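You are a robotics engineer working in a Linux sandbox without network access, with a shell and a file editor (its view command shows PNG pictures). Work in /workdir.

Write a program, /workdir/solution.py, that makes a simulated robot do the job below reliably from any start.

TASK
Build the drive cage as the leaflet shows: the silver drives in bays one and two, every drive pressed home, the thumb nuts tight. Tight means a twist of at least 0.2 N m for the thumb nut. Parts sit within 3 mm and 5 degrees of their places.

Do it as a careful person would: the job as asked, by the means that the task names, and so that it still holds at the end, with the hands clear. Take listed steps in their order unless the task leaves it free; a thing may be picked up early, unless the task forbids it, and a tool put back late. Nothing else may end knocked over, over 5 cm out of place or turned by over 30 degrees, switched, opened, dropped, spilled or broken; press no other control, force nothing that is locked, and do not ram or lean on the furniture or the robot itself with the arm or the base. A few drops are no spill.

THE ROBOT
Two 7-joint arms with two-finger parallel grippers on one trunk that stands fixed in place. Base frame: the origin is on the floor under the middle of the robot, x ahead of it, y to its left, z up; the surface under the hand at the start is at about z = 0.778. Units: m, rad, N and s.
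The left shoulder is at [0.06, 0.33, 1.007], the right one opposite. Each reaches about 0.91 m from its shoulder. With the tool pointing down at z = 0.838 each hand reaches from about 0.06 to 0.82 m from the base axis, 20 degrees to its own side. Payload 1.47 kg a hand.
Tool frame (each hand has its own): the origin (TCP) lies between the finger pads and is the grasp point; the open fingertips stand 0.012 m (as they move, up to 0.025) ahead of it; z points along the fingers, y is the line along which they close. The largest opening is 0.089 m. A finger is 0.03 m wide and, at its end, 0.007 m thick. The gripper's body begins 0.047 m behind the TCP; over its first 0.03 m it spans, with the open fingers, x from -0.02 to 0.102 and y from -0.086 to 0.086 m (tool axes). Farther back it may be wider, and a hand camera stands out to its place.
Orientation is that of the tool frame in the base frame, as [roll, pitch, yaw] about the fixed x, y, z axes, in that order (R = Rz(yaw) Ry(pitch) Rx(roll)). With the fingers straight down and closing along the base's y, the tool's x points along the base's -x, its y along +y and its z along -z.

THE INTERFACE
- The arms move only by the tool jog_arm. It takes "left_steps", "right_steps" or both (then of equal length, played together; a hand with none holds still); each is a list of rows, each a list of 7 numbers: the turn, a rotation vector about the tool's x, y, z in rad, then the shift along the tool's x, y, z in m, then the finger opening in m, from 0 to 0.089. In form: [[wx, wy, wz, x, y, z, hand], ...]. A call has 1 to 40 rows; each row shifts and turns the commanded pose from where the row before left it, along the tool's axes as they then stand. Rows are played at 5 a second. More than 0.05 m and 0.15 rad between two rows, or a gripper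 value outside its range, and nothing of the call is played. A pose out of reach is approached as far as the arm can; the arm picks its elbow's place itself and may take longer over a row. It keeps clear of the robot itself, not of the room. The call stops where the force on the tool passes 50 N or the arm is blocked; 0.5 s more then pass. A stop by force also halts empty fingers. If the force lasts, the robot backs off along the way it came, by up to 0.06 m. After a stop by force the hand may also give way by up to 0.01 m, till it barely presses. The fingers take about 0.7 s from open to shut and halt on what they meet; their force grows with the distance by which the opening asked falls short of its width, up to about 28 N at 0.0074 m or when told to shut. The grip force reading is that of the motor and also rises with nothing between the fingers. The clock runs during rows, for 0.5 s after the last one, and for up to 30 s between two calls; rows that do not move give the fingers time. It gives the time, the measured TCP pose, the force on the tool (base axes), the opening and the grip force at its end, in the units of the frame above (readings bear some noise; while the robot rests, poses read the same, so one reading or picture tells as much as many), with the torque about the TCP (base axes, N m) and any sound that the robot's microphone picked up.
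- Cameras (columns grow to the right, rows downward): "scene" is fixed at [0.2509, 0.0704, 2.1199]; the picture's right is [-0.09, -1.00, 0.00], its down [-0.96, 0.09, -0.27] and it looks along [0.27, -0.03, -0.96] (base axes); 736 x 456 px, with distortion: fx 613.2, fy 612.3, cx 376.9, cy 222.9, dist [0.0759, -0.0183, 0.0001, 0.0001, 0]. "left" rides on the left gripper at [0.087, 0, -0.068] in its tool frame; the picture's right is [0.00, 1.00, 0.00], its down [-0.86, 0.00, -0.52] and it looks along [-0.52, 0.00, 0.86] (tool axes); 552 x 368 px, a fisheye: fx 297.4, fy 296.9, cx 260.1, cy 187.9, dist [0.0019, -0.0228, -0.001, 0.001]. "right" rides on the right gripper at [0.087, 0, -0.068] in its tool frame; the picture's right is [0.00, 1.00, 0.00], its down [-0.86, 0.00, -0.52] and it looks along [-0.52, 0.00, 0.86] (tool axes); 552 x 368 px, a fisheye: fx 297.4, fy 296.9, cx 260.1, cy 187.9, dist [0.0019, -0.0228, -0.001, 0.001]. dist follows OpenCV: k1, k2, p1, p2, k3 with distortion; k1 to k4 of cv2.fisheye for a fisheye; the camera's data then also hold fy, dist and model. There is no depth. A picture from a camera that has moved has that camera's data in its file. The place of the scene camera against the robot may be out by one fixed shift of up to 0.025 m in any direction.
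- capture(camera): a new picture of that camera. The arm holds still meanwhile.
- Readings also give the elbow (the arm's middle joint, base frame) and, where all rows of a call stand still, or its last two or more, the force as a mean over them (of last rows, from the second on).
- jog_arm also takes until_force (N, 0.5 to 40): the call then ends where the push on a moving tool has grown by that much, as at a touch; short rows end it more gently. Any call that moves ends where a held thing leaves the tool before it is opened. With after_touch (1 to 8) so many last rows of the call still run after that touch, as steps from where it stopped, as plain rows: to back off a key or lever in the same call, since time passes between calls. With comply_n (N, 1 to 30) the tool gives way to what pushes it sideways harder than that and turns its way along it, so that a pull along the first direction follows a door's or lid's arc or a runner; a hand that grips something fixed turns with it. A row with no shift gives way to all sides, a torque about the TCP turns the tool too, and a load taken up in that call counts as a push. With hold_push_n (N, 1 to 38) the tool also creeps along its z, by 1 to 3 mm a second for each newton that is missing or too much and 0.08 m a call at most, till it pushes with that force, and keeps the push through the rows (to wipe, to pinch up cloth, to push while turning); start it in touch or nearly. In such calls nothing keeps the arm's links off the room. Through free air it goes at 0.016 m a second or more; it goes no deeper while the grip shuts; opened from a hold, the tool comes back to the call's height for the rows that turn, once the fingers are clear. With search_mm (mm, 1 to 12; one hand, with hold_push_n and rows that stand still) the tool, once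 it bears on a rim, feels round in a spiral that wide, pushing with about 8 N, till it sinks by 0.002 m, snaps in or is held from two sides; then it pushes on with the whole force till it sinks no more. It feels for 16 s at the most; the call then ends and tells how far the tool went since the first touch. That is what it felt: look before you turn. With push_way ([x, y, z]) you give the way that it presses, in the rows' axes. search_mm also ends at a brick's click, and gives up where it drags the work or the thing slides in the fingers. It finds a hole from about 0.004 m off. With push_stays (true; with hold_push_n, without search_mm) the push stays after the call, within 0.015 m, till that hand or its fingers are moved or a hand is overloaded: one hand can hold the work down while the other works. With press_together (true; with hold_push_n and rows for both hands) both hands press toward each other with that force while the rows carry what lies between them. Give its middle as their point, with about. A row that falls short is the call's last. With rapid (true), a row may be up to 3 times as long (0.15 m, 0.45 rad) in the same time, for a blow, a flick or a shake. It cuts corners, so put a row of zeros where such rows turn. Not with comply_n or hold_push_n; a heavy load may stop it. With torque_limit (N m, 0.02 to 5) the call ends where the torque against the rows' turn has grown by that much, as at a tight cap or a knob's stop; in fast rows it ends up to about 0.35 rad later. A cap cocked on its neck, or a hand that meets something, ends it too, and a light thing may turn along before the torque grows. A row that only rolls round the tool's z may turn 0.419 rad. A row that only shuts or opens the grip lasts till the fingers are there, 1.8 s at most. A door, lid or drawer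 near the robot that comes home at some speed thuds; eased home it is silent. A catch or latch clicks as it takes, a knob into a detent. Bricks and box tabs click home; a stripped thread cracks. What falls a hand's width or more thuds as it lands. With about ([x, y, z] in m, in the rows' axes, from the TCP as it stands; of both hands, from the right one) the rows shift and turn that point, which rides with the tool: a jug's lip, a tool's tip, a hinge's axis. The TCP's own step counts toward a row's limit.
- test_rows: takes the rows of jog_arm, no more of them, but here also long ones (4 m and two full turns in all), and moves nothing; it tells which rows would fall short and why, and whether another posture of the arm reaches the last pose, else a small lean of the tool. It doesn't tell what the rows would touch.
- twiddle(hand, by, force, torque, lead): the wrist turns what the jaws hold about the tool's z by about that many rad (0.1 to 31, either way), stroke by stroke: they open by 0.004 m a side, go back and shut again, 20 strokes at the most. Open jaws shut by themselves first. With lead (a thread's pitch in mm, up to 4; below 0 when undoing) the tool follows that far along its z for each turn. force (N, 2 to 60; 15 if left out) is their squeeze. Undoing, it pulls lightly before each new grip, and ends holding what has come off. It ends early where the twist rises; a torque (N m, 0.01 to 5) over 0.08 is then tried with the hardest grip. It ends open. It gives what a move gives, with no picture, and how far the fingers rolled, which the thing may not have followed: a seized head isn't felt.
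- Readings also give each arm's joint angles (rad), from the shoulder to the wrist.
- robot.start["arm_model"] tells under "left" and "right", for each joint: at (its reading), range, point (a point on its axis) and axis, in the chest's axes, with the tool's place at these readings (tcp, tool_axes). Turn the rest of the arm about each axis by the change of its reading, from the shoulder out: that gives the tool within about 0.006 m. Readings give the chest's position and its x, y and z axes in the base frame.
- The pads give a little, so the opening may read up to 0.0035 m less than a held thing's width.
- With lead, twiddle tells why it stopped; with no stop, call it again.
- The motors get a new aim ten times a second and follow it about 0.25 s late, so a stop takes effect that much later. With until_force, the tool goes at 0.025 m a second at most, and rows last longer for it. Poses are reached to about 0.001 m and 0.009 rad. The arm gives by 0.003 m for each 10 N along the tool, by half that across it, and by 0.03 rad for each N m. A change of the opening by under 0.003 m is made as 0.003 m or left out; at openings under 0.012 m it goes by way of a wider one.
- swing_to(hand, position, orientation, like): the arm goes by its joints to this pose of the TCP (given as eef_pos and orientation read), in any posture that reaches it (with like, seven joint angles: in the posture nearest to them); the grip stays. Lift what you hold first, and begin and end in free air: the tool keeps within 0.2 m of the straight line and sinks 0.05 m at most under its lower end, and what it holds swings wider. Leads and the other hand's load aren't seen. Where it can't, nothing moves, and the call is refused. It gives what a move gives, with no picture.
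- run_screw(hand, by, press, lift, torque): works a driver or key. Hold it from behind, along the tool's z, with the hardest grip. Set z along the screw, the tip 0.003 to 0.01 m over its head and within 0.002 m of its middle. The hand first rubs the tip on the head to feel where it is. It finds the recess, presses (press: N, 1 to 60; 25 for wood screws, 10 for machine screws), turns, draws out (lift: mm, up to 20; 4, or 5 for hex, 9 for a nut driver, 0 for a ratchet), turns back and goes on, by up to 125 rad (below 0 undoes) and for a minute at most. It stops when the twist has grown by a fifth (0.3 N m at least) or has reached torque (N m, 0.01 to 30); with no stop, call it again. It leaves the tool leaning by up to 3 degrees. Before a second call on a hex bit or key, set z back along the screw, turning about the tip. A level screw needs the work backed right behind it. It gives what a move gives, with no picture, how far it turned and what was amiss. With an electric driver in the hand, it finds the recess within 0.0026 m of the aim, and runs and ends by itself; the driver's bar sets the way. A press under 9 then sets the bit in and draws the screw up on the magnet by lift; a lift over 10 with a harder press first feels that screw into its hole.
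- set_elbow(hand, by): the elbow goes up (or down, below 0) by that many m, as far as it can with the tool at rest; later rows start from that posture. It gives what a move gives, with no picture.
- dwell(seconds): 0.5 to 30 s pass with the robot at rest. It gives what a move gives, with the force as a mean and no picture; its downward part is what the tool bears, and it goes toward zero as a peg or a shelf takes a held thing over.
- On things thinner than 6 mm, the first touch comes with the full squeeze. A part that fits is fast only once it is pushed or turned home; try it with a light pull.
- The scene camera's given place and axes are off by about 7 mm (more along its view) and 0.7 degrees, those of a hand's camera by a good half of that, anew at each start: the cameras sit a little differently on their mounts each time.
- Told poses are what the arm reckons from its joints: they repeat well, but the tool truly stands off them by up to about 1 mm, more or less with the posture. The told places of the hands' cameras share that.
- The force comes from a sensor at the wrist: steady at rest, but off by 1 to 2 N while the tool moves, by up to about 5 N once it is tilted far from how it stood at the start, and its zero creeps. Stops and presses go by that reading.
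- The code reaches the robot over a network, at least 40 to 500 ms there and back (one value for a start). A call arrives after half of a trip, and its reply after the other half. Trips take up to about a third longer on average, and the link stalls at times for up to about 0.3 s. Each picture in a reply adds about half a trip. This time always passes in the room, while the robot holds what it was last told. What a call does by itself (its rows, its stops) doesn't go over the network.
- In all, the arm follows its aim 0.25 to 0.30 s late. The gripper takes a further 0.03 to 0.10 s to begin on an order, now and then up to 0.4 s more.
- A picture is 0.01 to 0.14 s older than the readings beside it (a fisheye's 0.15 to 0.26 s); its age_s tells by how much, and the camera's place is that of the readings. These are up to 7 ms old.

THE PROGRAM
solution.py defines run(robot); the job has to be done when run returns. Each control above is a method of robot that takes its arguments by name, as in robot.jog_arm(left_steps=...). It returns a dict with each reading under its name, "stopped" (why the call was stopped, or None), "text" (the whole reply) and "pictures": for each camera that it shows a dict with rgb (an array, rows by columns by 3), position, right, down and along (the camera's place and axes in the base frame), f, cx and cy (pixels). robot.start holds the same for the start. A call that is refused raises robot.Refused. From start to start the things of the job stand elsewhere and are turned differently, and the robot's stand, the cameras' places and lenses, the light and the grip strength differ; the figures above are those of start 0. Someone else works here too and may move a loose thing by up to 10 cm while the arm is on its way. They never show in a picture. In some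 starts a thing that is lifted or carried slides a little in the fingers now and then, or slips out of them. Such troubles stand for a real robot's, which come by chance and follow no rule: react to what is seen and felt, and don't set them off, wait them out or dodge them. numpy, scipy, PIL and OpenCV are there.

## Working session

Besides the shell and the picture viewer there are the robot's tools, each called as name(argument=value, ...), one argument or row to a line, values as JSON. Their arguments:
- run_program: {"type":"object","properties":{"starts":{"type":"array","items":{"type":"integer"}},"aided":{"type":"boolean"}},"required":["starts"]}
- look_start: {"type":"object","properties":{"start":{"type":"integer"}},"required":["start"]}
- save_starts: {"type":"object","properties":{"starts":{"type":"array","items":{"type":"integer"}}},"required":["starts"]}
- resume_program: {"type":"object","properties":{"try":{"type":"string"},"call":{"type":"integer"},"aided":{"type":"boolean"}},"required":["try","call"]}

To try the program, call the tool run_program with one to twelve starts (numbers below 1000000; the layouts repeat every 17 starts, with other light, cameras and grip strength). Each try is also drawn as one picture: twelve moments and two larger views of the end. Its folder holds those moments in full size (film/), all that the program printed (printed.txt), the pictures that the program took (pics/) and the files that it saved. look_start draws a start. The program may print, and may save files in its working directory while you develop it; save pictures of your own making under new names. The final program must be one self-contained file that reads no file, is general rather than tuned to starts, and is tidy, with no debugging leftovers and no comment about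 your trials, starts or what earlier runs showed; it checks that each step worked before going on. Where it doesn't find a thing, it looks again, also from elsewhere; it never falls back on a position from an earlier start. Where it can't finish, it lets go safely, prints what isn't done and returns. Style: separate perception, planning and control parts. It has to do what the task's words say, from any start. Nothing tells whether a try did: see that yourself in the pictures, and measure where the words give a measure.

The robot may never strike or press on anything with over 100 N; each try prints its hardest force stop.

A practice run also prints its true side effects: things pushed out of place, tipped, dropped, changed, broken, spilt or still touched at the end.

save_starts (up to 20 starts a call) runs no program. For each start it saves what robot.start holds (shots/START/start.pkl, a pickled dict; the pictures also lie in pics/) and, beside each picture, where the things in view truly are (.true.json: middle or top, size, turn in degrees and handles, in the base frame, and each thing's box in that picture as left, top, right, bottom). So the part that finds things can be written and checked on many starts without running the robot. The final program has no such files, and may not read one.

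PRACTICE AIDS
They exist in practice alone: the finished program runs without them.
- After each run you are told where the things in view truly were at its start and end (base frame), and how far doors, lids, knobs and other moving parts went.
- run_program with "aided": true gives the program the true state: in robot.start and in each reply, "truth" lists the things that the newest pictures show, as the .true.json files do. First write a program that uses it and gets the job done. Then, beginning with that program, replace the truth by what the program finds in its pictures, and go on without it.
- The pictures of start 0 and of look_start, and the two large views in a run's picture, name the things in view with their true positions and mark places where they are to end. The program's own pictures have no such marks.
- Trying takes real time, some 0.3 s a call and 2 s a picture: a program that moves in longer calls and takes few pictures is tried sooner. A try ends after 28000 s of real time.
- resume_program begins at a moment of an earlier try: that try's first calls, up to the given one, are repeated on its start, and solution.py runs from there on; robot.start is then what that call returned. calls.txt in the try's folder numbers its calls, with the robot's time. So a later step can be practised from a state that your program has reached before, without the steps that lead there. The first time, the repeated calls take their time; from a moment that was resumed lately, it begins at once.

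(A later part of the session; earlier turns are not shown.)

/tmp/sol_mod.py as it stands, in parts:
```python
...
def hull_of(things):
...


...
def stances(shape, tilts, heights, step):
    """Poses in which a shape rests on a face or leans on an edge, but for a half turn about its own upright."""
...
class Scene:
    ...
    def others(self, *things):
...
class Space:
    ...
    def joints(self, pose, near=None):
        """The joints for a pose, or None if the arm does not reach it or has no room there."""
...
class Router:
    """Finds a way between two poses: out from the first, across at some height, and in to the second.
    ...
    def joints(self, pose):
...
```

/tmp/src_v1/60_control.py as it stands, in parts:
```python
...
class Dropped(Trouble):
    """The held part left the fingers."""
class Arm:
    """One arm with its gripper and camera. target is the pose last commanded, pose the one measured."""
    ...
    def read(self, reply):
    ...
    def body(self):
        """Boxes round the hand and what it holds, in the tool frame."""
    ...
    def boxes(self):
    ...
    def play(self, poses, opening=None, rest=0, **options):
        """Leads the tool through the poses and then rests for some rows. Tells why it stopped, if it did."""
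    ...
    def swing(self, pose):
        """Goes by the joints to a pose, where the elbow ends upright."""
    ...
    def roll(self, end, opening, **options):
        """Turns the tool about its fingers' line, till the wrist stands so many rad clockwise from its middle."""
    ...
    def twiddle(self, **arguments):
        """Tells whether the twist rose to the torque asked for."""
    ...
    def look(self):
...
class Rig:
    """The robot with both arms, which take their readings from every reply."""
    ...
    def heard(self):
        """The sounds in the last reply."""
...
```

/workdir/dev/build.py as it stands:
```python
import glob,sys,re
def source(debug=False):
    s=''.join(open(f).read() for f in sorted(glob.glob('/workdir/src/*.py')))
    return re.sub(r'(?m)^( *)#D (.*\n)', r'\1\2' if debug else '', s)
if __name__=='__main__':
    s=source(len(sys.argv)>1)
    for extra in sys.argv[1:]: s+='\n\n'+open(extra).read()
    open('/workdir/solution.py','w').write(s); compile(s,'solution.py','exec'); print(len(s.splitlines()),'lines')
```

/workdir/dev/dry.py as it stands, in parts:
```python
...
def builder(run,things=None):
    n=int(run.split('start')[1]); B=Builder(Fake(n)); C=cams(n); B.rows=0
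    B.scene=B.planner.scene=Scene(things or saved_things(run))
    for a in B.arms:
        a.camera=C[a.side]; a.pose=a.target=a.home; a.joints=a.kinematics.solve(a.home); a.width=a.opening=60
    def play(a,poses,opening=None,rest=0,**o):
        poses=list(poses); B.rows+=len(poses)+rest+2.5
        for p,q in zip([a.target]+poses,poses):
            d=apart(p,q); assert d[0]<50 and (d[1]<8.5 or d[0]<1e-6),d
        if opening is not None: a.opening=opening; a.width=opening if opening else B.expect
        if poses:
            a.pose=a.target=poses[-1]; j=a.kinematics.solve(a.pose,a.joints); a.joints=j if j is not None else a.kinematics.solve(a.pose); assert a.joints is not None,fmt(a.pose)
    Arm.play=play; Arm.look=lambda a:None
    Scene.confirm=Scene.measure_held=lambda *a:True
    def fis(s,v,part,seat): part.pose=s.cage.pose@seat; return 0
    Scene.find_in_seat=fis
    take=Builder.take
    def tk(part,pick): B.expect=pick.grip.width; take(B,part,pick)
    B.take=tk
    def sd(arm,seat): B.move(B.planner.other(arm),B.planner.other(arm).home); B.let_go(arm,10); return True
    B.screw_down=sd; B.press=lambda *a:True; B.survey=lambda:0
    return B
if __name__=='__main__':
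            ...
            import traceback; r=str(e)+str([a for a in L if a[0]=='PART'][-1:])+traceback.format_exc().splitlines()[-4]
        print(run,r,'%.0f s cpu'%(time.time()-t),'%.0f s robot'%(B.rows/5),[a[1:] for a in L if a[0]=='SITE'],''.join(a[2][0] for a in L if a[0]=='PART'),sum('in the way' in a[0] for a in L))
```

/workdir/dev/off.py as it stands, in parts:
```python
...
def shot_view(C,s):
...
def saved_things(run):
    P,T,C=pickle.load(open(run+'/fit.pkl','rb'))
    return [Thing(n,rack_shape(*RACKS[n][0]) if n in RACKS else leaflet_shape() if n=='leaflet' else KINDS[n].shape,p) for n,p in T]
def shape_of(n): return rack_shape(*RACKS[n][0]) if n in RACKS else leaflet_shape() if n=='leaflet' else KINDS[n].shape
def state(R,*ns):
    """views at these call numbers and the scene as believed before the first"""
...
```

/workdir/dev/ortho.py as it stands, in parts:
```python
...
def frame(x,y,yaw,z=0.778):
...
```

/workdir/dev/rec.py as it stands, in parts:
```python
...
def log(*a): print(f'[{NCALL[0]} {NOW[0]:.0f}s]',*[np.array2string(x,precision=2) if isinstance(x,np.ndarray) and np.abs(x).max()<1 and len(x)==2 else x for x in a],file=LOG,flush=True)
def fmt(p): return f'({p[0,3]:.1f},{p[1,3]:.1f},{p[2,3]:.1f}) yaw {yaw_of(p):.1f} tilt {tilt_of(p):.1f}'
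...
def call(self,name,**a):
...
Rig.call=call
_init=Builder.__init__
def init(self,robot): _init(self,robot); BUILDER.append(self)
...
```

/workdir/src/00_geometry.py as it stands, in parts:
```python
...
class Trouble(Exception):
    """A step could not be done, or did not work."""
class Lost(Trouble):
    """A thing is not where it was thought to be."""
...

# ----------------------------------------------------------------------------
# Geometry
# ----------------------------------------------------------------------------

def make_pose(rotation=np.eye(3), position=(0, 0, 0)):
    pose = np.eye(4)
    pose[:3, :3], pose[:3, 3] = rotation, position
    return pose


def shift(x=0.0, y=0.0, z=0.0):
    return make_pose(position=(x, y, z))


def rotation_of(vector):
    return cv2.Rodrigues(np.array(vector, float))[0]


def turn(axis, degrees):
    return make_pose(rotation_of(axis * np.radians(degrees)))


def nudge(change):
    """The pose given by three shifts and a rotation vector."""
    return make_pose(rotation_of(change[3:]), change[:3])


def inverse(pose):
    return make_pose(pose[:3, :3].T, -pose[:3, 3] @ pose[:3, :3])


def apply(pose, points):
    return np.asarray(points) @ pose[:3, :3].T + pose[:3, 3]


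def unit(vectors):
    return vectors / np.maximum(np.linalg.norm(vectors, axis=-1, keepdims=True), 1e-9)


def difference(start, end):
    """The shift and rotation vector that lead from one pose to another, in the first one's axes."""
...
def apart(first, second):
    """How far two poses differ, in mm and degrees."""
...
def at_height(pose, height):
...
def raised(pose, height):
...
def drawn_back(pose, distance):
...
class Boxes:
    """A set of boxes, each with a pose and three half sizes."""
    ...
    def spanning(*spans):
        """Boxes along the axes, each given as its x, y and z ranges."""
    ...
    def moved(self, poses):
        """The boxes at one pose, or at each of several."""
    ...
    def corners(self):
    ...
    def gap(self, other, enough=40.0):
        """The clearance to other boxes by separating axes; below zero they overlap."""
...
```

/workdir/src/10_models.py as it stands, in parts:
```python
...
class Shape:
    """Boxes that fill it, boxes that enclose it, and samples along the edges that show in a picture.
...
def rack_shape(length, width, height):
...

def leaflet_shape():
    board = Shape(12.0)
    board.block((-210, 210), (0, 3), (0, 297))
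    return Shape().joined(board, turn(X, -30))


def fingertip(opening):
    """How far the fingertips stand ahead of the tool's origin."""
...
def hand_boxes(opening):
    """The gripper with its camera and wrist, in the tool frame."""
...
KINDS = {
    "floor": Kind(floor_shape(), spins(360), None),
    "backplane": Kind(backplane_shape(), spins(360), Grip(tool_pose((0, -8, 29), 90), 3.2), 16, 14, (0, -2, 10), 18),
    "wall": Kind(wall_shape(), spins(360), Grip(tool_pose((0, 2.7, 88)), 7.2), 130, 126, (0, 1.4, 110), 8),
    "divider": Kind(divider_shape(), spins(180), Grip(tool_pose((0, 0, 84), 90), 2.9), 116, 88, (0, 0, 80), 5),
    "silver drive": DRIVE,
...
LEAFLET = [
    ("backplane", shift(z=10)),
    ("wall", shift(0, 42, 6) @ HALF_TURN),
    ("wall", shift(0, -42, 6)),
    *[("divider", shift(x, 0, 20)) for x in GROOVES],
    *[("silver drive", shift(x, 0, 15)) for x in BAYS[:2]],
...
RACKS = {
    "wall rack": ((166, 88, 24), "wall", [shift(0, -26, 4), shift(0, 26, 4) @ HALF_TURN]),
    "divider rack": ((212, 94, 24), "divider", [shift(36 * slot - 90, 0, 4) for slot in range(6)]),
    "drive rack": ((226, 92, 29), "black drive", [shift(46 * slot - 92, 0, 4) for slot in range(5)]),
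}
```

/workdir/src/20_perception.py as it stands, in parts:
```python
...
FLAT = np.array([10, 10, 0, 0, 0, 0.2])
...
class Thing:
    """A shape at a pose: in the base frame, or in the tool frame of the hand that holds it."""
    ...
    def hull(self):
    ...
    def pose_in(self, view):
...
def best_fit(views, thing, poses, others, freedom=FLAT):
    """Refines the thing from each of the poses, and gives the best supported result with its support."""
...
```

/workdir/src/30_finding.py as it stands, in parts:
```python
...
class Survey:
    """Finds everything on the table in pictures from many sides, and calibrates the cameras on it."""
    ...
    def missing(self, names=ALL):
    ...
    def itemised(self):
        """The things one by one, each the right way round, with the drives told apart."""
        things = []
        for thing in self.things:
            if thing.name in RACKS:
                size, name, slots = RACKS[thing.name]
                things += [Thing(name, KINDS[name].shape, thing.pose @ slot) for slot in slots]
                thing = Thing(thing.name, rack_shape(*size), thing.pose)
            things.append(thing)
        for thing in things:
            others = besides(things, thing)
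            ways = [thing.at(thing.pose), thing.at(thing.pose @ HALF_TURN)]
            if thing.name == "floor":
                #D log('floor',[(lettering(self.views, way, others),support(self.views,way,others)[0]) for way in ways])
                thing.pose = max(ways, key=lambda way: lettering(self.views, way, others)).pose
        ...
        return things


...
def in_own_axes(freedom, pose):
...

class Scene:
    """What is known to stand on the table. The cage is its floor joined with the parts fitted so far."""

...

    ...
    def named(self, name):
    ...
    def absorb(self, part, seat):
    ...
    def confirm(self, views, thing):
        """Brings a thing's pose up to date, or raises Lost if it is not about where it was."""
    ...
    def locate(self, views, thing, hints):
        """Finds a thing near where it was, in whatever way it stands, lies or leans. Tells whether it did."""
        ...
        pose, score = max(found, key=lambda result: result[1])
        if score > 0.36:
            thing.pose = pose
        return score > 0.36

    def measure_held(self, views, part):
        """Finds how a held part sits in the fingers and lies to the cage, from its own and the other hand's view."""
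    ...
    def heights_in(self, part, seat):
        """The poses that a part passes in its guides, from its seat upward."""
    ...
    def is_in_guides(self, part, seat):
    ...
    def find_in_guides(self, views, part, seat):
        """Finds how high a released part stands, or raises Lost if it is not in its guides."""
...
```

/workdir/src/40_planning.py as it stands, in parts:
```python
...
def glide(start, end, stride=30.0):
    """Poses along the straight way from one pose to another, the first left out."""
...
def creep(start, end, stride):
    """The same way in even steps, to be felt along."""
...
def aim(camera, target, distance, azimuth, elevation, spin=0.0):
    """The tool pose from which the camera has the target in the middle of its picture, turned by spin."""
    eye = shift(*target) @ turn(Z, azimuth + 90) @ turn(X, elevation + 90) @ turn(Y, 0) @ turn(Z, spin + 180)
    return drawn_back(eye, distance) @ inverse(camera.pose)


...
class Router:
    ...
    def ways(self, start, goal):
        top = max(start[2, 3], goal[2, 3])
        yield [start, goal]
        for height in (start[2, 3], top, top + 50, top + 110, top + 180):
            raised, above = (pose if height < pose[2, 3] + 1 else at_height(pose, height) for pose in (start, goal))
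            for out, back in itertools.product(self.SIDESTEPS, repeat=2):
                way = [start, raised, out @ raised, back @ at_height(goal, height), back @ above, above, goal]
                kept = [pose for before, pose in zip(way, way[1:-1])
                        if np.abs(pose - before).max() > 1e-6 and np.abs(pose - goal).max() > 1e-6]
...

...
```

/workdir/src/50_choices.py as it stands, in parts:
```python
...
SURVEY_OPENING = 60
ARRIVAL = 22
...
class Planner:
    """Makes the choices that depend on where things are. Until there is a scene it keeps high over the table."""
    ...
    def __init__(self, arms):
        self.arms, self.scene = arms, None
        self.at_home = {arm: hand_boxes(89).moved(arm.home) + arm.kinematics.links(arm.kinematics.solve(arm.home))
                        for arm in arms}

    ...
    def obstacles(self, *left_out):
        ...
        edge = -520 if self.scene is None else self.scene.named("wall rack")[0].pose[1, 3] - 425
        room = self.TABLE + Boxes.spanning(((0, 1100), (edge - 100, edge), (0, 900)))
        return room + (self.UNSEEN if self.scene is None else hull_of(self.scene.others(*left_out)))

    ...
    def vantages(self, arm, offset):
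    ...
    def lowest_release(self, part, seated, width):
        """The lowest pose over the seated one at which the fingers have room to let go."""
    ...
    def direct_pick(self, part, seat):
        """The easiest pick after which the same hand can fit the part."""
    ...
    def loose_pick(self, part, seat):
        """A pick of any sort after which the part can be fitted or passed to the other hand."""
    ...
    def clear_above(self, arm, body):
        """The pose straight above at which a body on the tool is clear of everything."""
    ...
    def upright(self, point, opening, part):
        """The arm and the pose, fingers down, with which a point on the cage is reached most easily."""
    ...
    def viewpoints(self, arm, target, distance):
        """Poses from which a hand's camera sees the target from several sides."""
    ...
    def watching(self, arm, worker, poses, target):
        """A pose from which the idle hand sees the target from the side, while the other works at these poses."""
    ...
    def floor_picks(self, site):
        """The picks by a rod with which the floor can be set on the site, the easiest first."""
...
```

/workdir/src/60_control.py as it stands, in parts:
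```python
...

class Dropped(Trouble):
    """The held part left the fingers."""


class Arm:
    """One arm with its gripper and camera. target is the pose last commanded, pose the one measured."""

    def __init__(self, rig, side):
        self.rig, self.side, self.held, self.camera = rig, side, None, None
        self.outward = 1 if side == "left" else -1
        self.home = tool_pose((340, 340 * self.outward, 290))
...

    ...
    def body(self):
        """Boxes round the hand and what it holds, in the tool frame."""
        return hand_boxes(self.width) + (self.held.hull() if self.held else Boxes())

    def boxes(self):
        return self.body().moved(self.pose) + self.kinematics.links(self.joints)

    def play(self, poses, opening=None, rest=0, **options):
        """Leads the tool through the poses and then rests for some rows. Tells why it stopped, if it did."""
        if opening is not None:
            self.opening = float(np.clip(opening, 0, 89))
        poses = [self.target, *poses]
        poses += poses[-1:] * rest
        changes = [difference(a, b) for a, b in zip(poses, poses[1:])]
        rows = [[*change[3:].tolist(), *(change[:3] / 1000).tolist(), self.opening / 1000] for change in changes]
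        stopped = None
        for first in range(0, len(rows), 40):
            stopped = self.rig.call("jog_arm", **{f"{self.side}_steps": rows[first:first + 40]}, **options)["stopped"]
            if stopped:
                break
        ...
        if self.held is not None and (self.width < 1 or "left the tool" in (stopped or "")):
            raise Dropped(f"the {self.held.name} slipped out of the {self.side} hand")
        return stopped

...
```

```bash
cd /workdir && python3 - <<'E'
def sub(f,a,b):
    s=open(f).read(); assert s.count(a)==1,(f,a,s.count(a)); open(f,'w').write(s.replace(a,b))
G,M,P,F,C,K='src/00_geometry.py','src/10_models.py','src/20_perception.py','src/30_finding.py','src/50_choices.py','src/60_control.py'
sub('src/40_planning.py','turn(Z, azimuth + 90) @ turn(X, elevation + 90) @ turn(Y, 0) @ turn(Z, spin + 180)','turn(Z, azimuth - 90) @ turn(X, elevation + 90) @ turn(Z, spin)')
sub(K,'''class Dropped(Trouble):
    """The held part left the fingers."""


''','')
sub(K,'''        self.rig, self.side, self.held, self.camera = rig, side, None, None
''','''        self.rig, self.side, self.held, self.camera = rig, side, None, None
''')
sub(K,'''        """Boxes round the hand and what it holds, in the tool frame."""
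        return hand_boxes(self.width) + (self.held.hull() if self.held else Boxes())
''','''        """Boxes round the hand and what it holds, in the tool frame."""
        return hand_boxes(self.width) + self.load()

    def load(self):
        """Boxes round the held part, and round where it would be if it slid down in the fingers."""
        if self.held is None:
            return Boxes()
        return self.held.hull().moved([shift(), shift(*-self.SLIDE * self.target[2, :3])])

    def hold(self, part, grip):
        self.held, part.holder, part.pose = part, self.side, inverse(grip.pose)

    def part_with(self):
        """Counts the held part as no longer in this hand."""
        part, self.held = self.held, None
        part.holder, part.pose = None, self.pose @ part.pose
        return part
''')
sub(K,'''    def __init__(self, rig, side):''','''    SLIDE = 14

    def __init__(self, rig, side):''')
sub(K,'''            raise Dropped(f"the {self.held.name} slipped out of the {self.side} hand")''','''            raise Lost(self.part_with(), f"slipped out of the {self.side} hand")''')
open('src/80_job.py','w').write('''

# ----------------------------------------------------------------------------
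# The job
# ----------------------------------------------------------------------------

class Builder:
    def __init__(self, robot):
        self.rig = Rig(robot)
        self.arms = list(self.rig.arms.values())
        self.planner = Planner(self.arms)
        self.scene = None

    # Moving about

    def move(self, arm, goal, opening=None):
        """Takes a free way to the goal; the other arm goes home first if it is in the way."""
        opening = arm.opening if opening is None else opening
        if (np.array(apart(arm.target, goal)) < (0.5, 0.3)).all() and opening == arm.opening:
            return
        #D t0=_time.time()
        route = self.planner.route(arm, goal, opening)
        other = self.planner.other(arm)
        if route is None and other.held is None and goal is not arm.home:
            #D log('  other arm in the way')
            self.move(other, other.home)
            route = self.planner.route(arm, goal, opening)
        if route is None:
            raise Trouble(f"the {arm.side} hand finds no free way")
        if arm.play(route, opening, rest=3):
            raise Trouble(f"the {arm.side} arm was stopped on its way")
        #D log('  move',arm.side,fmt(goal),len(route),'rows %.1fs'%(_time.time()-t0),'err %.1f'%apart(goal,arm.pose)[0],arm.joints)

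    def rise(self, arm):
        """Goes straight up till the hand and what it holds are clear. Tells why it stopped, if it did."""
        pose = self.planner.clear_above(arm, arm.load() if arm.held else arm.body())
        return arm.play(creep(arm.target, pose, 5), until_force=20)

    def withdraw(self, arm):
        """Draws the empty fingers back along their length till they are clear."""
        hand, obstacles = hand_boxes(arm.width), self.planner.obstacles() + self.planner.other(arm).boxes()
        for back in range(30, 150, 10):
            if hand.moved(drawn_back(arm.target, back)).gap(obstacles) > 14:
                break
        arm.play(glide(arm.target, drawn_back(arm.target, back), 15), rest=3)

    # Looking

    def survey_views(self, offset):
        views = []
        for arm in self.arms:
            self.move(self.planner.other(arm), self.planner.other(arm).home)
            for pose in self.planner.vantages(arm, offset):
                self.move(arm, pose, SURVEY_OPENING)
                views.append(arm.look())
        return views

    def survey(self):
        for arm in self.arms:
            arm.play(glide(arm.target, at_height(arm.target, 350)), SURVEY_OPENING)
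        views = []
        for arm in self.arms:
            arm.swing(arm.home)
            arm.play([], rest=3)
            views.append(arm.look())
        for offset in (0, 50):
            views += self.survey_views(offset)
            survey = Survey(views, SURVEY_OPENING)
            if not survey.missing():
                self.scene = self.planner.scene = Scene(survey.itemised())
                return
        raise Trouble("not found: " + ", ".join(survey.missing()))

    def look_for(self, thing, hints):
        """Looks from many sides for a lost thing, and keeps the hands out of where it might be."""
        middle, top = apply(thing.pose, thing.shape.middle()), thing.hull().corners()[..., 2].max()
        self.planner.unknown = Boxes.spanning(((-110, 110), (-110, 110), (0, top))).moved(shift(*middle[:2]))
        free, views = [arm for arm in self.arms if arm.held is None], []
        for arm in self.arms:
            self.rise(arm)
        for arm in free:
            self.move(arm, arm.home)
        for distance in (270, 360):
            for arm in free:
                for pose in self.planner.viewpoints(arm, np.r_[middle[:2], 30], distance):
                    self.move(arm, pose, 89)
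                    views.append(arm.look())
                self.move(arm, arm.home)
            #D log('LOCATE',thing.name,fmt(thing.pose),len(views)); note_locate(thing,hints,len(views))
            if self.scene.locate(views, thing, hints):
                #D log('FOUND',thing.name,fmt(thing.pose),truth_near(thing))
                self.planner.unknown = Boxes()
                return
        raise Trouble(f"the {thing.name} is not to be seen")

    # Taking and leaving parts

    def grasp(self, part, pick):
        """Shuts the fingers on a part, after a last look at it."""
        arm, giver = pick.arm, self.planner.other(pick.arm)
        self.move(arm, pick.hover, pick.grip.opening)
        relative = inverse(giver.pose @ part.pose if part.holder else part.pose) @ pick.pose
        views = [arm.look(), giver.look()] if part.holder else [arm.look()]
        self.scene.confirm(views, part)
        pose = part.pose_in(views[0]) @ relative
        hover = pose @ inverse(pick.pose) @ pick.hover
        end = drawn_back(pose, -6) if pick.grip.shallow else pose
        stopped = arm.play([*glide(arm.target, hover), *creep(hover, end, 4)], until_force=4 if pick.grip.shallow else 6)
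        if not stopped or apart(arm.pose, pose)[0] < 5:
            #D log('  at',difference(pose,arm.pose)[:3],bool(stopped))
            advance = fingertip(pick.grip.width) - fingertip(pick.grip.opening)
            arm.play([drawn_back(arm.pose, advance)] if stopped else [], rest=1)
            arm.play([], 0, rest=1)
            #D log('  grip',part.name,arm.width,arm.force)
            if abs(arm.width - pick.grip.width) < 3:
                return
            arm.play([], pick.grip.opening, rest=1)
        arm.play(glide(arm.target, hover))
        raise Lost(part, "was missed by the fingers")

    def take(self, part, pick):
        self.grasp(part, pick)
        pick.arm.hold(part, pick.grip)
        if self.rise(pick.arm):
            self.let_go(pick.arm)
            raise Lost(part, "is caught on something")

    def let_go(self, arm, gap=6):
        arm.part_with()
        arm.play([], arm.width + gap, rest=1)
        self.withdraw(arm)

    def hand_over(self, giver, part, seat):
        """Passes a part to the other hand, which takes it in a way that lets it be fitted."""
        meeting = self.planner.meeting(giver, part, seat, part.pose, giver.width)
        if meeting is None:
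            raise Trouble(f"the {part.name} cannot be passed on")
        offer, pick = meeting
        #D log('HAND OVER',fmt(offer),fmt(pick.pose))
        self.move(pick.arm, pick.arm.home)
        self.move(giver, offer)
        pick.pose, pick.hover = (giver.pose @ inverse(offer) @ pose for pose in (pick.pose, pick.hover))
        self.grasp(part, pick)
        giver.held = None
        pick.arm.hold(part, pick.grip)
        giver.play([], giver.width + 10, rest=1)
        self.withdraw(giver)
        self.move(giver, giver.home)

    # Fitting a part

    def watch(self, worker, part, seat, held):
        """Brings the other hand to where it sees the part go in."""
        kind, watcher = KINDS[part.name], self.planner.other(worker)
        seated = self.scene.cage.pose @ seat @ inverse(held)
        poses = [raised(seated, kind.entry + ARRIVAL - seat[2, 3]), self.planner.lowest_release(part, seated, kind.grip.width)]
        target = apply(self.scene.cage.pose, (*seat[:2, 3] * (part.name == "nut"), kind.entry))
        pose = self.planner.watching(watcher, worker, poses, target)
        if not (np.array(apart(watcher.target, pose)) < (8, 3)).all():
            self.move(watcher, pose, 89)
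        return watcher

    def fetch(self, part, seat):
        pick = self.planner.direct_pick(part, seat)
        if pick is None:
            pick = self.planner.loose_pick(part, seat)
        else:
            held = inverse(pick.grip.pose)
            way = self.planner.placing(pick.arm, part, seat, held, pick.grip.width)[0]
            self.scene.confirm([self.watch(pick.arm, part, way, held).look()], self.scene.cage)
        #D log('PART',part.name,pick.arm.side,fmt(pick.pose),'%.1f'%pick.grip.width,pick.grip.opening,pick.grip.shallow)
        self.take(part, pick)

    def tool_for(self, part, seat, height):
        """The tool's pose that has the held part over its seat, its underside at that height."""
        return self.scene.cage.pose @ at_height(seat, height) @ inverse(part.pose)

    def height_of(self, arm, part):
        return (inverse(self.scene.cage.pose) @ arm.pose @ part.pose)[2, 3]

    def line_up(self, arm, part, seat):
        watcher, height = self.watch(arm, part, seat, part.pose), KINDS[part.name].entry + 4
        for _ in range(4):
            self.scene.measure_held([arm.look(), watcher.look()], part)
            goal = self.tool_for(part, seat, height)
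            #D log('  line up',difference(arm.pose,goal)*[1,1,1,57,57,57])
            close = (np.array(apart(at_height(arm.pose, goal[2, 3]), goal)) < (1.5, 1)).all() and apart(arm.pose, goal)[0] < 4
            arm.play(glide(arm.target, goal, 8), rest=2)
            if close:
                return

    def enter(self, arm, part, seat):
        """Lowers the lined-up part till its guides have it. Tells whether it went in."""
        kind = KINDS[part.name]
        stopped = arm.play(creep(arm.target, self.tool_for(part, seat, kind.engaged - 3), 2), until_force=5)
        #D log('  enter',part.name,'%.1f'%self.height_of(arm,part),(inverse(self.scene.cage.pose@seat) @ arm.pose @ part.pose)[:2,3].round(2),arm.force,bool(stopped))
        if stopped and self.height_of(arm, part) > kind.engaged:
            arm.play([], rest=40, hold_push_n=6, search_mm=3)
            arm.target = arm.pose
            #D log('  search','%.1f'%self.height_of(arm,part),(inverse(self.scene.cage.pose@seat) @ arm.pose @ part.pose)[:2,3].round(2),self.rig.text[-200:].replace('\\n',' '))
        return self.height_of(arm, part) < kind.engaged + 1

    def insert(self, arm, part, seat):
        kind = KINDS[part.name]
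        self.move(arm, self.tool_for(part, seat, kind.entry + ARRIVAL))
        for _ in range(3):
            self.line_up(arm, part, seat)
            if self.enter(arm, part, seat):
                break
            arm.play(glide(arm.target, raised(arm.target, kind.entry + 4 - self.height_of(arm, part)), 8), rest=3)
        else:
            raise Trouble(f"the {part.name} does not go in")
        seated = raised(arm.target, seat[2, 3] - self.height_of(arm, part))
        release = self.planner.lowest_release(part, seated, arm.width)
        if part.name == "nut":
            arm.play(creep(arm.target, release, 1.5), until_force=3)
        else:
            arm.play(creep(arm.target, release, 5), until_force=12, comply_n=2)
        #D log('  lower',part.name,'%.1f'%self.height_of(arm,part),arm.force,self.rig.heard())
        arm.target = arm.pose
        self.let_go(arm)
        self.scene.find_in_guides([arm.look(), self.planner.other(arm).look()], part, seat)

    def press(self, part, seat):
        """Presses a part home with the shut fingers, and feels that it sits at its height."""
        kind, standing = KINDS[part.name], max(part.pose[2, 3] - seat[2, 3], 0)
        point = apply(self.scene.cage.pose @ seat, kind.press) + fingertip(0) * Z
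        arm, over = self.planner.upright(point + (standing + 12) * Z, 0, part)
        touching = at_height(over, point[2])
        self.move(arm, over, 0)
        touched = arm.play(creep(over, raised(touching, -5), 2.5), until_force=3)
        #D log('  touch','%.1f'%(arm.pose-touching)[2,3],arm.force,self.rig.heard())
        if touched:
            arm.play([], rest=10, hold_push_n=kind.force)
        height = (arm.pose - touching)[2, 3]
        #D log('  press','%.1f'%height,arm.force,self.rig.heard())
        arm.target = arm.pose
        self.withdraw(arm)
        if not touched or abs(height) > 2.8:
            raise Lost(part, "does not sit at its height")

    def screw_down(self, nut, seat):
        """Runs a nut down its rod, stroke by stroke, and tightens it."""
        point = apply(self.scene.cage.pose @ at_height(seat, seat[2, 3] + 28), np.zeros(3))
        arm, over = self.planner.upright(point + 25 * Z, 36, nut)
        self.move(self.planner.other(arm), self.planner.other(arm).home)
        self.move(arm, over, 36)
        if arm.play(creep(over, raised(over, -25), 4), until_force=5):
            raise Lost(nut, "is in the fingers' way")
        for _ in range(14):
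            arm.roll(-2.2, 34)
            arm.play([], 0, rest=1)
            #D log('  stroke',arm.width,arm.force,arm.pose[:3,3]-point)
            if abs(arm.width - KINDS["nut"].grip.width) > 3:
                raise Lost(nut, "is not between the fingers")
            if arm.roll(2.2, 0, torque_limit=0.12):
                break
            arm.play([], 34, rest=1)
        tight = arm.twiddle(by=5, lead=0.8, torque=0.28)
        #D log('  twiddle',self.rig.text[-160:].replace('\\n',' '))
        arm.play([], 36, rest=1)
        self.withdraw(arm)
        self.scene.find_in_guides([arm.look()], nut, seat)
        if not tight:
            raise Trouble("the nut is not tight")

    # The steps

    def set_floor(self):
        floor, site = self.scene.cage, self.planner.site()
        #D log('SITE',fmt(floor.pose),'->',fmt(site))
        picks = [] if site is floor.pose else self.planner.floor_picks(site)
        if picks:
            arm, down = picks[0].arm, site @ picks[0].grip.pose
            self.take(floor, picks[0])
            self.move(arm, at_height(down, arm.target[2, 3]))
            arm.play(creep(arm.target, down, 3), until_force=12)
            self.let_go(arm, 12)
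            floor.pose = site

    def fit(self, part, seat):
        """Takes a part on from wherever it is till it is fast in its seat."""
        while not self.scene.is_in_guides(part, seat):
            if part.holder is None:
                self.fetch(part, seat)
            arm = self.rig.arms[part.holder]
            placing = self.planner.placing(arm, part, seat, part.pose, arm.width)
            if placing is None:
                self.hand_over(arm, part, seat)
            else:
                self.insert(arm, part, placing[0])
        (self.screw_down if part.name == "nut" else self.press)(part, seat)
        self.scene.absorb(part, seat)

    def persist(self, step, *arguments):
        """Tries a step again after trouble, having first looked for what was lost."""
        lost = None
        for _ in range(6):
            try:
                if lost is not None:
                    hints = [lost.pose, lost.origin] + (self.scene.heights_in(*arguments) if lost in arguments[:1] else [])
                    self.look_for(lost, hints)
                    lost = None
                return step(*arguments)
            except Trouble as trouble:
                #D log('TROUBLE',trouble)
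                print(f"Trying again: {trouble}.")
                if isinstance(trouble, Lost) and trouble.thing.holder is None:
                    lost = trouble.thing
        raise Trouble("no further try is left")

    def build(self):
        self.survey()
        self.persist(self.set_floor)
        for name, seat in LEAFLET:
            part = min(self.scene.named(name), key=lambda part: apart(part.pose, self.scene.cage.pose)[0])
            self.persist(self.fit, part, seat)
        for arm in self.arms:
            self.move(arm, arm.home)


def run(robot):
    Builder(robot).build()
''')
sub(C,'''        self.arms, self.scene = arms, None
''','''        self.arms, self.scene, self.unknown = arms, None, Boxes()
''')
sub(C,'''room = self.TABLE + Boxes''','''room = self.TABLE + self.unknown + Boxes''')
sub('dev/rec.py','''_init=Builder.__init__''','''def truth_near(thing):
    key={'floor':'floor','wall':'wall','silver drive':'flash','black drive':'disk','nut':'nut'}.get(thing.name,thing.name)
    m=apply(thing.pose,thing.shape.middle()); T=[(np.array(t['centre'])*1e3-778*Z,t['yaw'],t['tilt']) for s in REC['shots'][-12:] for t in s['truth'] or [] if key in t['name']]
    return 'middle',m,'truth',min(T,key=lambda t:np.linalg.norm(t[0]-m),default=None)
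def note_locate(thing,hints,count):
    REC.setdefault('locates',[]).append(dict(index=BUILDER[-1].scene.things.index(thing),hints=hints,ns=[s['n'] for s in REC['shots'][-count:]])); _pickle.dump(REC,open('rec.pkl','wb'))
_init=Builder.__init__''')
sub('dev/dry.py','''    Scene.find_in_seat=fis
    take=Builder.take
    def tk(part,pick): B.expect=pick.grip.width; take(B,part,pick)
    B.take=tk
    def sd(arm,seat): B.move(B.planner.other(arm),B.planner.other(arm).home); B.let_go(arm,10); return True
    B.screw_down=sd; B.press=lambda *a:True; B.survey=lambda:0
''','''    Scene.find_in_guides=fis
    grasp=Builder.grasp
    def tk(part,pick): B.expect=pick.grip.width; grasp(B,part,pick); B.expect=25
    B.grasp=tk
    Arm.roll=lambda *a,**k:True; Arm.twiddle=lambda *a,**k:True
    def pr(part,seat):
        try: Builder.press(B,part,seat)
        except Lost: pass
    B.press=pr; B.survey=lambda:0
''')
sub('dev/dry.py','''Arm.look=lambda a:None''','''Arm.look=lambda a:type('V',(),dict(tools={m.side:m.pose for m in B.arms}))''')
sub('dev/dry.py','''sum('in the way' in a[0] for a in L))''','''sum('in the way' in a[0] for a in L),[a[1] for a in L if a[0]=='TROUBLE'][:3])''')
E
python3 dev/dry.py '*'
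```

```text
Trying again: the left hand finds no free way.
Trying again: the left hand finds no free way.
Trying again: the left hand finds no free way.
Trying again: the left hand finds no free way.
Trying again: the left hand finds no free way.
Trying again: the left hand finds no free way.
runs/024_start1 no further try is left[('PART', 'backplane', 'left', '(648.7,12.7,39.0) yaw -1.1 tilt 180.0', '3.2', 15.2, False)]    ~~~~~~~~~~~~^^^^^^^^^^^^^^^^^^^^^^ 8 s cpu 22 s robot [('(381.3,-0.8,0.0) yaw -97.8 tilt 0.0', '->', '(381.3,-0.8,0.0) yaw -97.8 tilt 0.0')] l 6 [Trouble('the left hand finds no free way'), Trouble('the left hand finds no free way'), Trouble('the left hand finds no free way')]
runs/025_start11 ok 23 s cpu 853 s robot [('(393.5,-64.6,0.0) yaw 176.7 tilt 0.0', '->', '(330.0,0.0,0.0) yaw -90.0 tilt 0.0')] rrrlllllllllllrrrrr 3 []
runs/025_start13 ok 20 s cpu 834 s robot [('(375.4,-50.1,-0.0) yaw -60.1 tilt 0.0', '->', '(420.0,-15.0,0.0) yaw -90.0 tilt 0.0')] lrrlllllllllllrlrrr 2 []
runs/025_start14 ok 21 s cpu 892 s robot [('(543.5,28.3,-0.0) yaw 107.6 tilt 0.0', '->', '(360.0,30.0,0.0) yaw -90.0 tilt 0.0')] rrrlllllllllllrrrrr 0 []
runs/025_start3 ok 24 s cpu 867 s robot [('(612.0,-55.8,0.0) yaw 90.8 tilt 0.0', '->', '(420.0,0.0,0.0) yaw -90.0 tilt 0.0')] rrrlllllllllllrrrrr 4 []
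Trying again: the right hand finds no free way.
runs/025_start5 ok 24 s cpu 884 s robot [('(446.2,100.5,0.0) yaw 170.8 tilt 0.0', '->', '(360.0,135.0,0.0) yaw -90.0 tilt 0.0')] lrrlllllllllllllrrr 2 [Trouble('the right hand finds no free way')]
runs/025_start6 ok 21 s cpu 869 s robot [('(389.5,59.6,-0.0) yaw 96.3 tilt 0.0', '->', '(420.0,45.0,0.0) yaw -90.0 tilt 0.0')] lrrlllllllllllrlrrr 2 []
runs/025_start8 ok 21 s cpu 852 s robot [('(488.4,25.4,-0.0) yaw -71.1 tilt 0.0', '->', '(330.0,30.0,0.0) yaw -90.0 tilt 0.0')] lrrlllllllllllrrrrr 1 []
```

```bash
cd /workdir && cat > /tmp/t1.py <<'E'
import sys; sys.path.insert(0,'/workdir/dev')
from dry import *
M.log=lambda *a:0
B=builder('runs/024_start1')
r=Router.route
def route(s,start,j,goal,stride):
    x=r(s,start,j,goal,stride)
    if x is None:
        print(fmt(start),fmt(goal),[g for _,g in s.ends]); 
        for h in range(0,200,10): print(h,s.space.gap(raised(goal,h)),s.space.gap(raised(start,h)),s.space.joints(raised(goal,h)) is not None)
        raise SystemExit
    return x
Router.route=route
B.build()
E
python3 /tmp/t1.py
```

```text
(648.7,12.7,55.0) yaw -1.1 tilt 180.0 (373.3,0.3,67.0) yaw -7.8 tilt 180.0 [9.0, np.float64(7.9999999999999964)]
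0 7.9999999999999964 9.0 True
10 9.0 9.0 True
20 9.0 9.0 True
30 9.0 9.0 True
40 9.0 9.0 True
50 9.0 9.0 True
60 9.0 9.0 True
70 9.0 9.0 True
80 9.0 9.0 True
90 9.0 9.0 True
100 9.0 9.0 True
110 9.0 9.0 True
120 9.0 9.0 True
130 9.0 9.0 True
140 9.0 9.0 True
150 9.0 9.0 True
160 9.0 9.0 True
170 9.0 9.0 True
180 9.0 9.0 True
190 9.0 9.0 True
```

```bash
cd /workdir && python3 - <<'E'
def sub(f,a,b):
    s=open(f).read(); assert s.count(a)==1,(f,a,s.count(a)); open(f,'w').write(s.replace(a,b))
sub('src/40_planning.py','''        top = max(start[2, 3], goal[2, 3])
        yield [start, goal]
        for height in (start[2, 3], top, top + 50, top + 110, top + 180):
            raised, above = (pose if height < pose[2, 3] + 1 else at_height(pose, height) for pose in (start, goal))
            for out, back in itertools.product(self.SIDESTEPS, repeat=2):
                way = [start, raised, out @ raised, back @ at_height(goal, height), back @ above, above, goal]
''','''        highs = max(start[2, 3], goal[2, 3]) + np.array([0, 50, 90, 130, 180])
        yield [start, goal]
        for low, high in [*zip(highs, highs), *itertools.product([start[2, 3]], highs)]:
            first, last = at_height(start, low), at_height(goal, high)
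            for out, back in itertools.product(self.SIDESTEPS, repeat=2):
                way = [start, first, out @ first, back @ at_height(goal, low), back @ last, last, goal]
''')
sub('src/30_finding.py','''                thing = Thing(thing.name, rack_shape(*size), thing.pose)
''','''                thing = Thing(thing.name, rack_shape(*size), thing.pose)
            elif thing.name == "backplane":
                things.append(Thing("stand", stand_shape(), at_height(thing.pose, 0)))
''')
sub('src/10_models.py','''def leaflet_shape():''','''def stand_shape():
    """The block under the backplane, which hides it: room is left all round for where it may be."""
    shape = Shape()
    shape.hull = Boxes.spanning(((-48, 48), (-26, 26), (0, 10)))
    return shape


def leaflet_shape():''')
sub('dev/off.py','''def shape_of(n): return rack_shape''','''def shape_of(n): return stand_shape() if n=='stand' else rack_shape''')
sub('dev/off.py','''    return [Thing(n,rack_shape(*RACKS[n][0]) if n in RACKS else leaflet_shape() if n=='leaflet' else KINDS[n].shape,p) for n,p in T]''','''    return [Thing(n,shape_of(n),p) for n,p in T]+[Thing('stand',stand_shape(),at_height(p,0)) for n,p in T if n=='backplane']''')
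E
python3 dev/dry.py '*' | cut -c1-250
cat > dev/drop.py <<'E'
# test of the recovery: lets parts fall on purpose somewhere on their carry
_rng=np.random.default_rng(int.from_bytes(_os.urandom(4),'little')); DROPPED=set()
CHANCE={'floor':0.1,'backplane':0.2,'wall':0.2,'divider':0.3,'silver drive':0.3,'black drive':0.3,'cover':0.4,'nut':0.4}
_play=Arm.play
def play(self,poses,opening=None,rest=0,**o):
    poses=list(poses)
    if self.held is not None and len(poses)>12 and not o and id(self.held) not in DROPPED:
        DROPPED.add(id(self.held))
        if _rng.random()<CHANCE[self.held.name]:
            k=int(_rng.integers(1,len(poses)-2)); log('TEST DROP',self.held.name,k,len(poses),fmt(poses[k]@self.held.pose))
            if k>36: _play(self,poses[:k-30]); poses=poses[k-30:]; k=30
            ps=[self.target,*poses[:k+3]]; ch=[difference(a,b) for a,b in zip(ps,ps[1:])]
            rows=[[*c[3:].tolist(),*(c[:3]/1000).tolist(),0.0 if i<k else (self.width+7)/1000] for i,c in enumerate(ch)]
            self.rig.call('jog_arm',**{self.side+'_steps':rows}); self.target=self.pose; self.opening=min(self.width,89)
            raise Lost(self.part_with(),'was let fall as a test')
    return _play(self,poses,opening,rest,**o)
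Arm.play=play
E
python3 dev/build.py dev/rec.py dev/drop.py
```

```text
runs/024_start1 ok 21 s cpu 815 s robot [('(381.3,-0.8,0.0) yaw -97.8 tilt 0.0', '->', '(381.3,-0.8,0.0) yaw -97.8 tilt 0.0')] lrrlllllllllllrrlrr 2 []
runs/025_start11 ok 26 s cpu 854 s robot [('(393.5,-64.6,0.0) yaw 176.7 tilt 0.0', '->', '(330.0,0.0,0.0) yaw -90.0 tilt 0.0')] rrrlllllllllllrrrrr 3 []
runs/025_start13 ok 25 s cpu 831 s robot [('(375.4,-50.1,-0.0) yaw -60.1 tilt 0.0', '->', '(420.0,-15.0,0.0) yaw -90.0 tilt 0.0')] lrrlllllllllllrlrrr 2 []
runs/025_start14 ok 25 s cpu 891 s robot [('(543.5,28.3,-0.0) yaw 107.6 tilt 0.0', '->', '(360.0,30.0,0.0) yaw -90.0 tilt 0.0')] rrrlllllllllllrrrrr 0 []
runs/025_start3 ok 27 s cpu 857 s robot [('(612.0,-55.8,0.0) yaw 90.8 tilt 0.0', '->', '(420.0,0.0,0.0) yaw -90.0 tilt 0.0')] rrrlllllllllllrrrrr 3 []
Trying again: the right hand finds no free way.
runs/025_start5 ok 26 s cpu 884 s robot [('(446.2,100.5,0.0) yaw 170.8 tilt 0.0', '->', '(360.0,135.0,0.0) yaw -90.0 tilt 0.0')] lrrlllllllllllllrrr 2 [Trouble('the right hand finds no free way')]
runs/025_start6 ok 25 s cpu 873 s robot [('(389.5,59.6,-0.0) yaw 96.3 tilt 0.0', '->', '(420.0,45.0,0.0) yaw -90.0 tilt 0.0')] lrrlllllllllllrlrrr 2 []
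runs/025_start8 ok 25 s cpu 850 s robot [('(488.4,25.4,-0.0) yaw -71.1 tilt 0.0', '->', '(330.0,30.0,0.0) yaw -90.0 tilt 0.0')] lrrlllllllllllrrrrr 1 []
1980 lines
```

```bash
cd /workdir && cat > dev/dry2.py <<'E'
"""dry run of the recovery for parts lying at random"""
import sys; sys.path.insert(0,'/workdir/dev')
from dry import *
rng=np.random.default_rng(int(sys.argv[1])); names=sys.argv[3:] 
for it in range(int(sys.argv[2])):
    run=rng.choice(sorted(glob.glob('runs/02[45]_start*'))); L=[]; M.log=lambda *a:L.append(a); M.print=lambda *a:0
    B=builder(run); sc=B.scene; sc.cage.pose=B.planner.site()
    k=rng.choice([i for i,(n,_) in enumerate(LEAFLET) if not names or n.split()[-1] in names]); near=lambda n:min(sc.named(n),key=lambda p:apart(p.pose,sc.cage.pose)[0])
    for n,seat in LEAFLET[:k]: sc.absorb(near(n),seat)
    n,seat=LEAFLET[k]; part=near(n); a,b=part.pose[:2,3].copy(),sc.cage.pose[:2,3]
    S=stances(part.shape,(0,90),[0],180)
    if n in('cover','backplane','nut'): S=[s for s in S if abs(s[2,2])>0.9]
    if n in('wall','divider'): S=[s for s in S if abs(s[2,1 if n=='wall' else 0])>0.9]
    while True:
        p=turn(Z,rng.uniform(0,360))@S[rng.integers(len(S))]; m=apply(p,part.shape.middle())
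        p=shift(*(a+(b-a)*rng.uniform()+rng.normal(0,50,2)-m[:2]))@p
        if part.shape.hull.moved(p).gap(hull_of(sc.others(part)))>1: break
    part.pose=p; t=time.time()
    try: B.fit(part,seat); r='ok'
    except Trouble as e: r=str(e)
    print(run[9:],n,p[2,:3].round(),apply(p,part.shape.middle()).round(),'gap %.0f'%part.shape.hull.moved(p).gap(hull_of(sc.others(part))),r,'%.0fs'%(time.time()-t),[' '.join(map(str,a[2:])) for a in L if a[0]=='PART'],[a[1:] for a in L if a[0]=='HAND OVER'],flush=True)
E
(python3 dev/dry2.py 1 14 > /tmp/o1 2>&1 & python3 dev/dry2.py 2 14 >/tmp/o2 2>&1; wait; cat /tmp/o1 /tmp/o2 | sed 's/yaw //g; s/\.[0-9]//g' | cut -c1-230)
```

```text
start14 silver drive [0. 1. 0.] [614.  56.  35.] gap 20 ok 1s ['right (613,56,48) 147 tilt 180 14 26 False'] [('(550,-9,99) -90 tilt 135', '(550,38,128) -90 tilt 135')]
start8 divider [-1.  0.  0.] [358. 235.   2.] gap 30 ok 1s ['left (358,235,17) 47 tilt 180 76 88 True'] [('(500,11,101) 90 tilt 135', '(500,-31,121) -0 tilt 135')]
start11 divider [-1.  0.  0.] [250. 109.   2.] gap 1 ok 2s ['left (231,140,16) 121 tilt 180 80 89 True'] [('(513,-39,100) -180 tilt 135', '(550,-81,121) -0 tilt 135')]
start6 silver drive [ 0. -1. -0.] [483. 135.  35.] gap 4 ok 2s ['left (498,136,71) 3 tilt 180 14 26 False'] [('(550,18,125) -90 tilt 127', '(550,-40,132) -90 tilt 127')]
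start13 silver drive [0. 0. 1.] [507.  60.  50.] gap 9 ok 1s ['left (506,60,105) -36 tilt 180 14 26 False'] []
start8 nut [0. 0. 1.] [432. -29.   6.] gap 30 ok 1s ['right (443,-30,25) -5 tilt 180 25 37 False'] []
start1 nut [ 0.  0. -1.] [462. -58.   5.] gap 12 neither hand can take the nut where it lies 7s [] []
start8 silver drive [0. 1. 0.] [358. 152.  35.] gap 2 ok 1s ['left (357,151,48) -52 tilt 180 14 26 False'] [('(500,9,99) 90 tilt 135', '(500,-38,128) 90 tilt 135')]
start6 divider [-1.  0.  0.] [329. 238.   2.] gap 40 ok 2s ['left (328,237,17) -19 tilt 180 76 88 True'] [('(550,11,151) 90 tilt 135', '(550,-31,171) -0 tilt 135')]
start13 divider [-1.  0.  0.] [381. 119.   2.] gap 9 ok 2s ['left (393,124,17) 22 tilt 180 76 88 True'] [('(304,-181,97) 103 tilt 141', '(309,-239,106) -0 tilt 111')]
start14 divider [-1.  0.  0.] [532.  74.   2.] gap 17 ok 1s ['left (532,74,17) -163 tilt 180 76 88 True'] [('(550,11,101) 90 tilt 135', '(550,-31,121) -0 tilt 135')]
start11 nut [ 0.  0. -1.] [ 350. -196.    6.] gap 40 neither hand can take the nut where it lies 3s [] []
start14 nut [0. 0. 1.] [ 544. -244.    6.] gap 40 ok 1s ['right (543,-244,25) 98 tilt 180 25 37 False'] []
start1 backplane [ 0.  0. -1.] [563. -30.   5.] gap 11 neither hand can take the backplane where it lies 1s [] []
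start6 divider [-1.  0.  0.] [337. 213.   2.] gap 40 ok 2s ['left (336,212,17) 119 tilt 180 76 88 True'] [('(550,11,151) 90 tilt 135', '(550,-31,171) -0 tilt 135')]
start1 black drive [0. 1. 0.] [582.  51.  35.] gap 2 ok 1s ['right (575,-8,46) 83 tilt 118 14 26 False'] []
start5 divider [1. 0. 0.] [408. 306.   2.] gap 36 ok 2s ['left (407,305,17) -111 tilt 180 76 88 True'] [('(300,-88,201) 90 tilt 135', '(300,-131,221) -0 tilt 135')]
start5 nut [0. 0. 1.] [ 543. -179.    6.] gap 40 ok 1s ['right (543,-178,25) 76 tilt 180 25 37 False'] []
start1 black drive [0. 1. 0.] [480.   1.  35.] gap 29 ok 2s ['left (490,50,41) -101 tilt 135 14 26 False'] [('(300,248,126) -90 tilt 112', '(300,149,161) 90 tilt 112')]
start3 divider [1. 0. 0.] [532.   9.   2.] gap 1 ok 1s ['right (531,9,17) -26 tilt 180 76 88 True'] [('(600,-61,101) -90 tilt 135', '(600,-18,121) 0 tilt 135')]
start14 nut [0. 0. 1.] [ 371. -405.    6.] gap 40 ok 1s ['right (370,-405,25) 130 tilt 180 25 37 False'] []
start11 cover [0. 0. 1.] [ 481. -257.   14.] gap 11 ok 1s ['right (481,-256,31) 77 tilt 180 11 23 False'] []
start11 black drive [ 0.  0. -1.] [455.   6.  50.] gap 31 ok 2s ['left (454,6,58) 17 tilt 180 14 26 False'] [('(500,-41,91) -90 tilt 97', '(500,-108,88) 90 tilt 97')]
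start1 divider [1. 0. 0.] [319. 134.   2.] gap 2 ok 2s ['left (318,134,17) -110 tilt 180 76 88 True'] [('(303,214,95) 137 tilt 111', '(319,181,124) -180 tilt 141')]
start5 nut [0. 0. 1.] [ 583. -203.    6.] gap 38 ok 1s ['right (583,-202,25) -9 tilt 180 25 37 False'] []
start1 divider [-1.  0.  0.] [389. 147.   2.] gap 10 ok 2s ['left (389,146,17) -6 tilt 180 76 88 True'] [('(303,214,95) 137 tilt 111', '(319,181,124) -0 tilt 141')]
start5 divider [1. 0. 0.] [377. 319.   2.] gap 40 ok 2s ['left (376,318,17) -71 tilt 180 76 88 True'] [('(300,-88,201) 90 tilt 135', '(300,-131,221) -0 tilt 135')]
start6 cover [0. 0. 1.] [ 446. -148.   14.] gap 32 ok 1s ['right (446,-147,31) 6 tilt 180 11 23 False'] []
```

```bash
cd /workdir && cat > /tmp/t1.py <<'E'
import sys; sys.path.insert(0,'/workdir/dev')
from dry import *
R=load('runs/027_start1')
ns=[s['n'] for s in R['shots'][:18]]
C={}; V=[shot_view(C,s) for s in R['shots'][:18]]
_,sc,S=state(R,R['shots'][19]['n'])
for k in C: C[k].pose=S[0]['mounts'][k]
for n in ('nut','cover','floor'):
    t=sc.named(n)[0]; p=t.pose; t.pose=shift(60,-50)@p; t0=time.time()
    print(sc.locate(V[4:16],t,[t.pose]),fmt(p),fmt(t.pose),time.time()-t0)
B=builder('runs/024_start1')
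for tgt in ((400,200,30),(620,250,30),(600,-200,30),(350,0,30),(530,-470,30)):
    B.planner.unknown=Boxes.spanning(((-110,110),(-110,110),(0,150))).moved(shift(*tgt[:2])); t0=time.time()
    print(tgt,[len(B.planner.viewpoints(a,np.array(tgt,float),270)) for a in B.arms],time.time()-t0)
E
python3 /tmp/t1.py
```

```text
  hint nut (613.8,-475.0,0.8) yaw -0.9 tilt 1.0 0.01
  search 216 (552.5,-423.7,-0.7) yaw 124.5 tilt 4.0 0.69 187
True (553.3,-422.6,0.0) yaw -0.9 tilt 0.0 (552.5,-423.7,-0.7) yaw 124.5 tilt 4.0 1.3973395824432373
  hint cover (463.6,-301.7,0.1) yaw 23.3 tilt 2.4 0.05
  search 216 (404.7,-254.6,-0.5) yaw -157.0 tilt 0.2 0.77 987
True (405.0,-254.5,0.0) yaw 23.1 tilt 0.0 (404.7,-254.6,-0.5) yaw -157.0 tilt 0.2 2.01645565032959
  hint floor (442.7,-50.0,4.7) yaw -98.0 tilt 0.9 0.02
  search 31 (381.2,-0.8,0.0) yaw -97.8 tilt 0.0 0.74 1154
True (381.6,0.1,0.6) yaw -97.8 tilt 0.0 (381.2,-0.8,0.0) yaw -97.8 tilt 0.0 1.3605706691741943
(400, 200, 30) [7, 2] 0.05663132667541504
(620, 250, 30) [7, 3] 0.11535382270812988
(600, -200, 30) [2, 7] 0.11996841430664062
(350, 0, 30) [7, 7] 0.06910037994384766
(530, -470, 30) [1, 5] 0.07036662101745605
```

```bash
cd /workdir && python3 - <<'E'
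def sub(f,a,b):
    s=open(f).read(); assert s.count(a)==1,(f,a,s.count(a)); open(f,'w').write(s.replace(a,b))
F='src/30_finding.py'
sub(F,'''class Scene:''','''def levelled(shape, pose):
    """The nearest pose in which the shape has a face square on the table."""
    axis = pose[:3, np.abs(pose[2, :3]).argmax()]
    middle = shift(*apply(pose, shape.middle()))
    pose = middle @ make_pose(rotation_of(np.cross(axis, Z) * np.sign(axis[2]))) @ inverse(middle) @ pose
    return raised(pose, -shape.hull.moved(pose).corners()[..., 2].min())


class Scene:''')
sub(F,'''        if score > 0.36:
            thing.pose = pose
''','''        level = levelled(thing.shape, pose)
        level, level_score = best_fit(views, thing, [level], others, in_own_axes(FLAT, level))
        if score > 0.36:
            thing.pose = level if level_score > score - 0.04 else pose
''')
E
python3 /tmp/t1.py | head -9; python3 dev/build.py dev/rec.py dev/drop.py
```

```text
  hint nut (613.8,-475.0,0.8) yaw -0.9 tilt 1.0 0.01
  search 216 (552.5,-423.7,-0.7) yaw 124.5 tilt 4.0 0.69 187
True (553.3,-422.6,0.0) yaw -0.9 tilt 0.0 (552.5,-423.7,-0.7) yaw 124.5 tilt 4.0 1.508401870727539
  hint cover (463.6,-301.7,0.1) yaw 23.3 tilt 2.4 0.05
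  search 216 (404.7,-254.6,-0.5) yaw -157.0 tilt 0.2 0.77 987
True (405.0,-254.5,0.0) yaw 23.1 tilt 0.0 (404.9,-254.5,0.0) yaw -157.0 tilt 0.0 2.199877977371216
  hint floor (442.7,-50.0,4.7) yaw -98.0 tilt 0.9 0.02
  search 31 (381.2,-0.8,0.0) yaw -97.8 tilt 0.0 0.74 1154
True (381.6,0.1,0.6) yaw -97.8 tilt 0.0 (381.2,-0.8,0.0) yaw -97.8 tilt 0.0 1.4494397640228271
1990 lines
```

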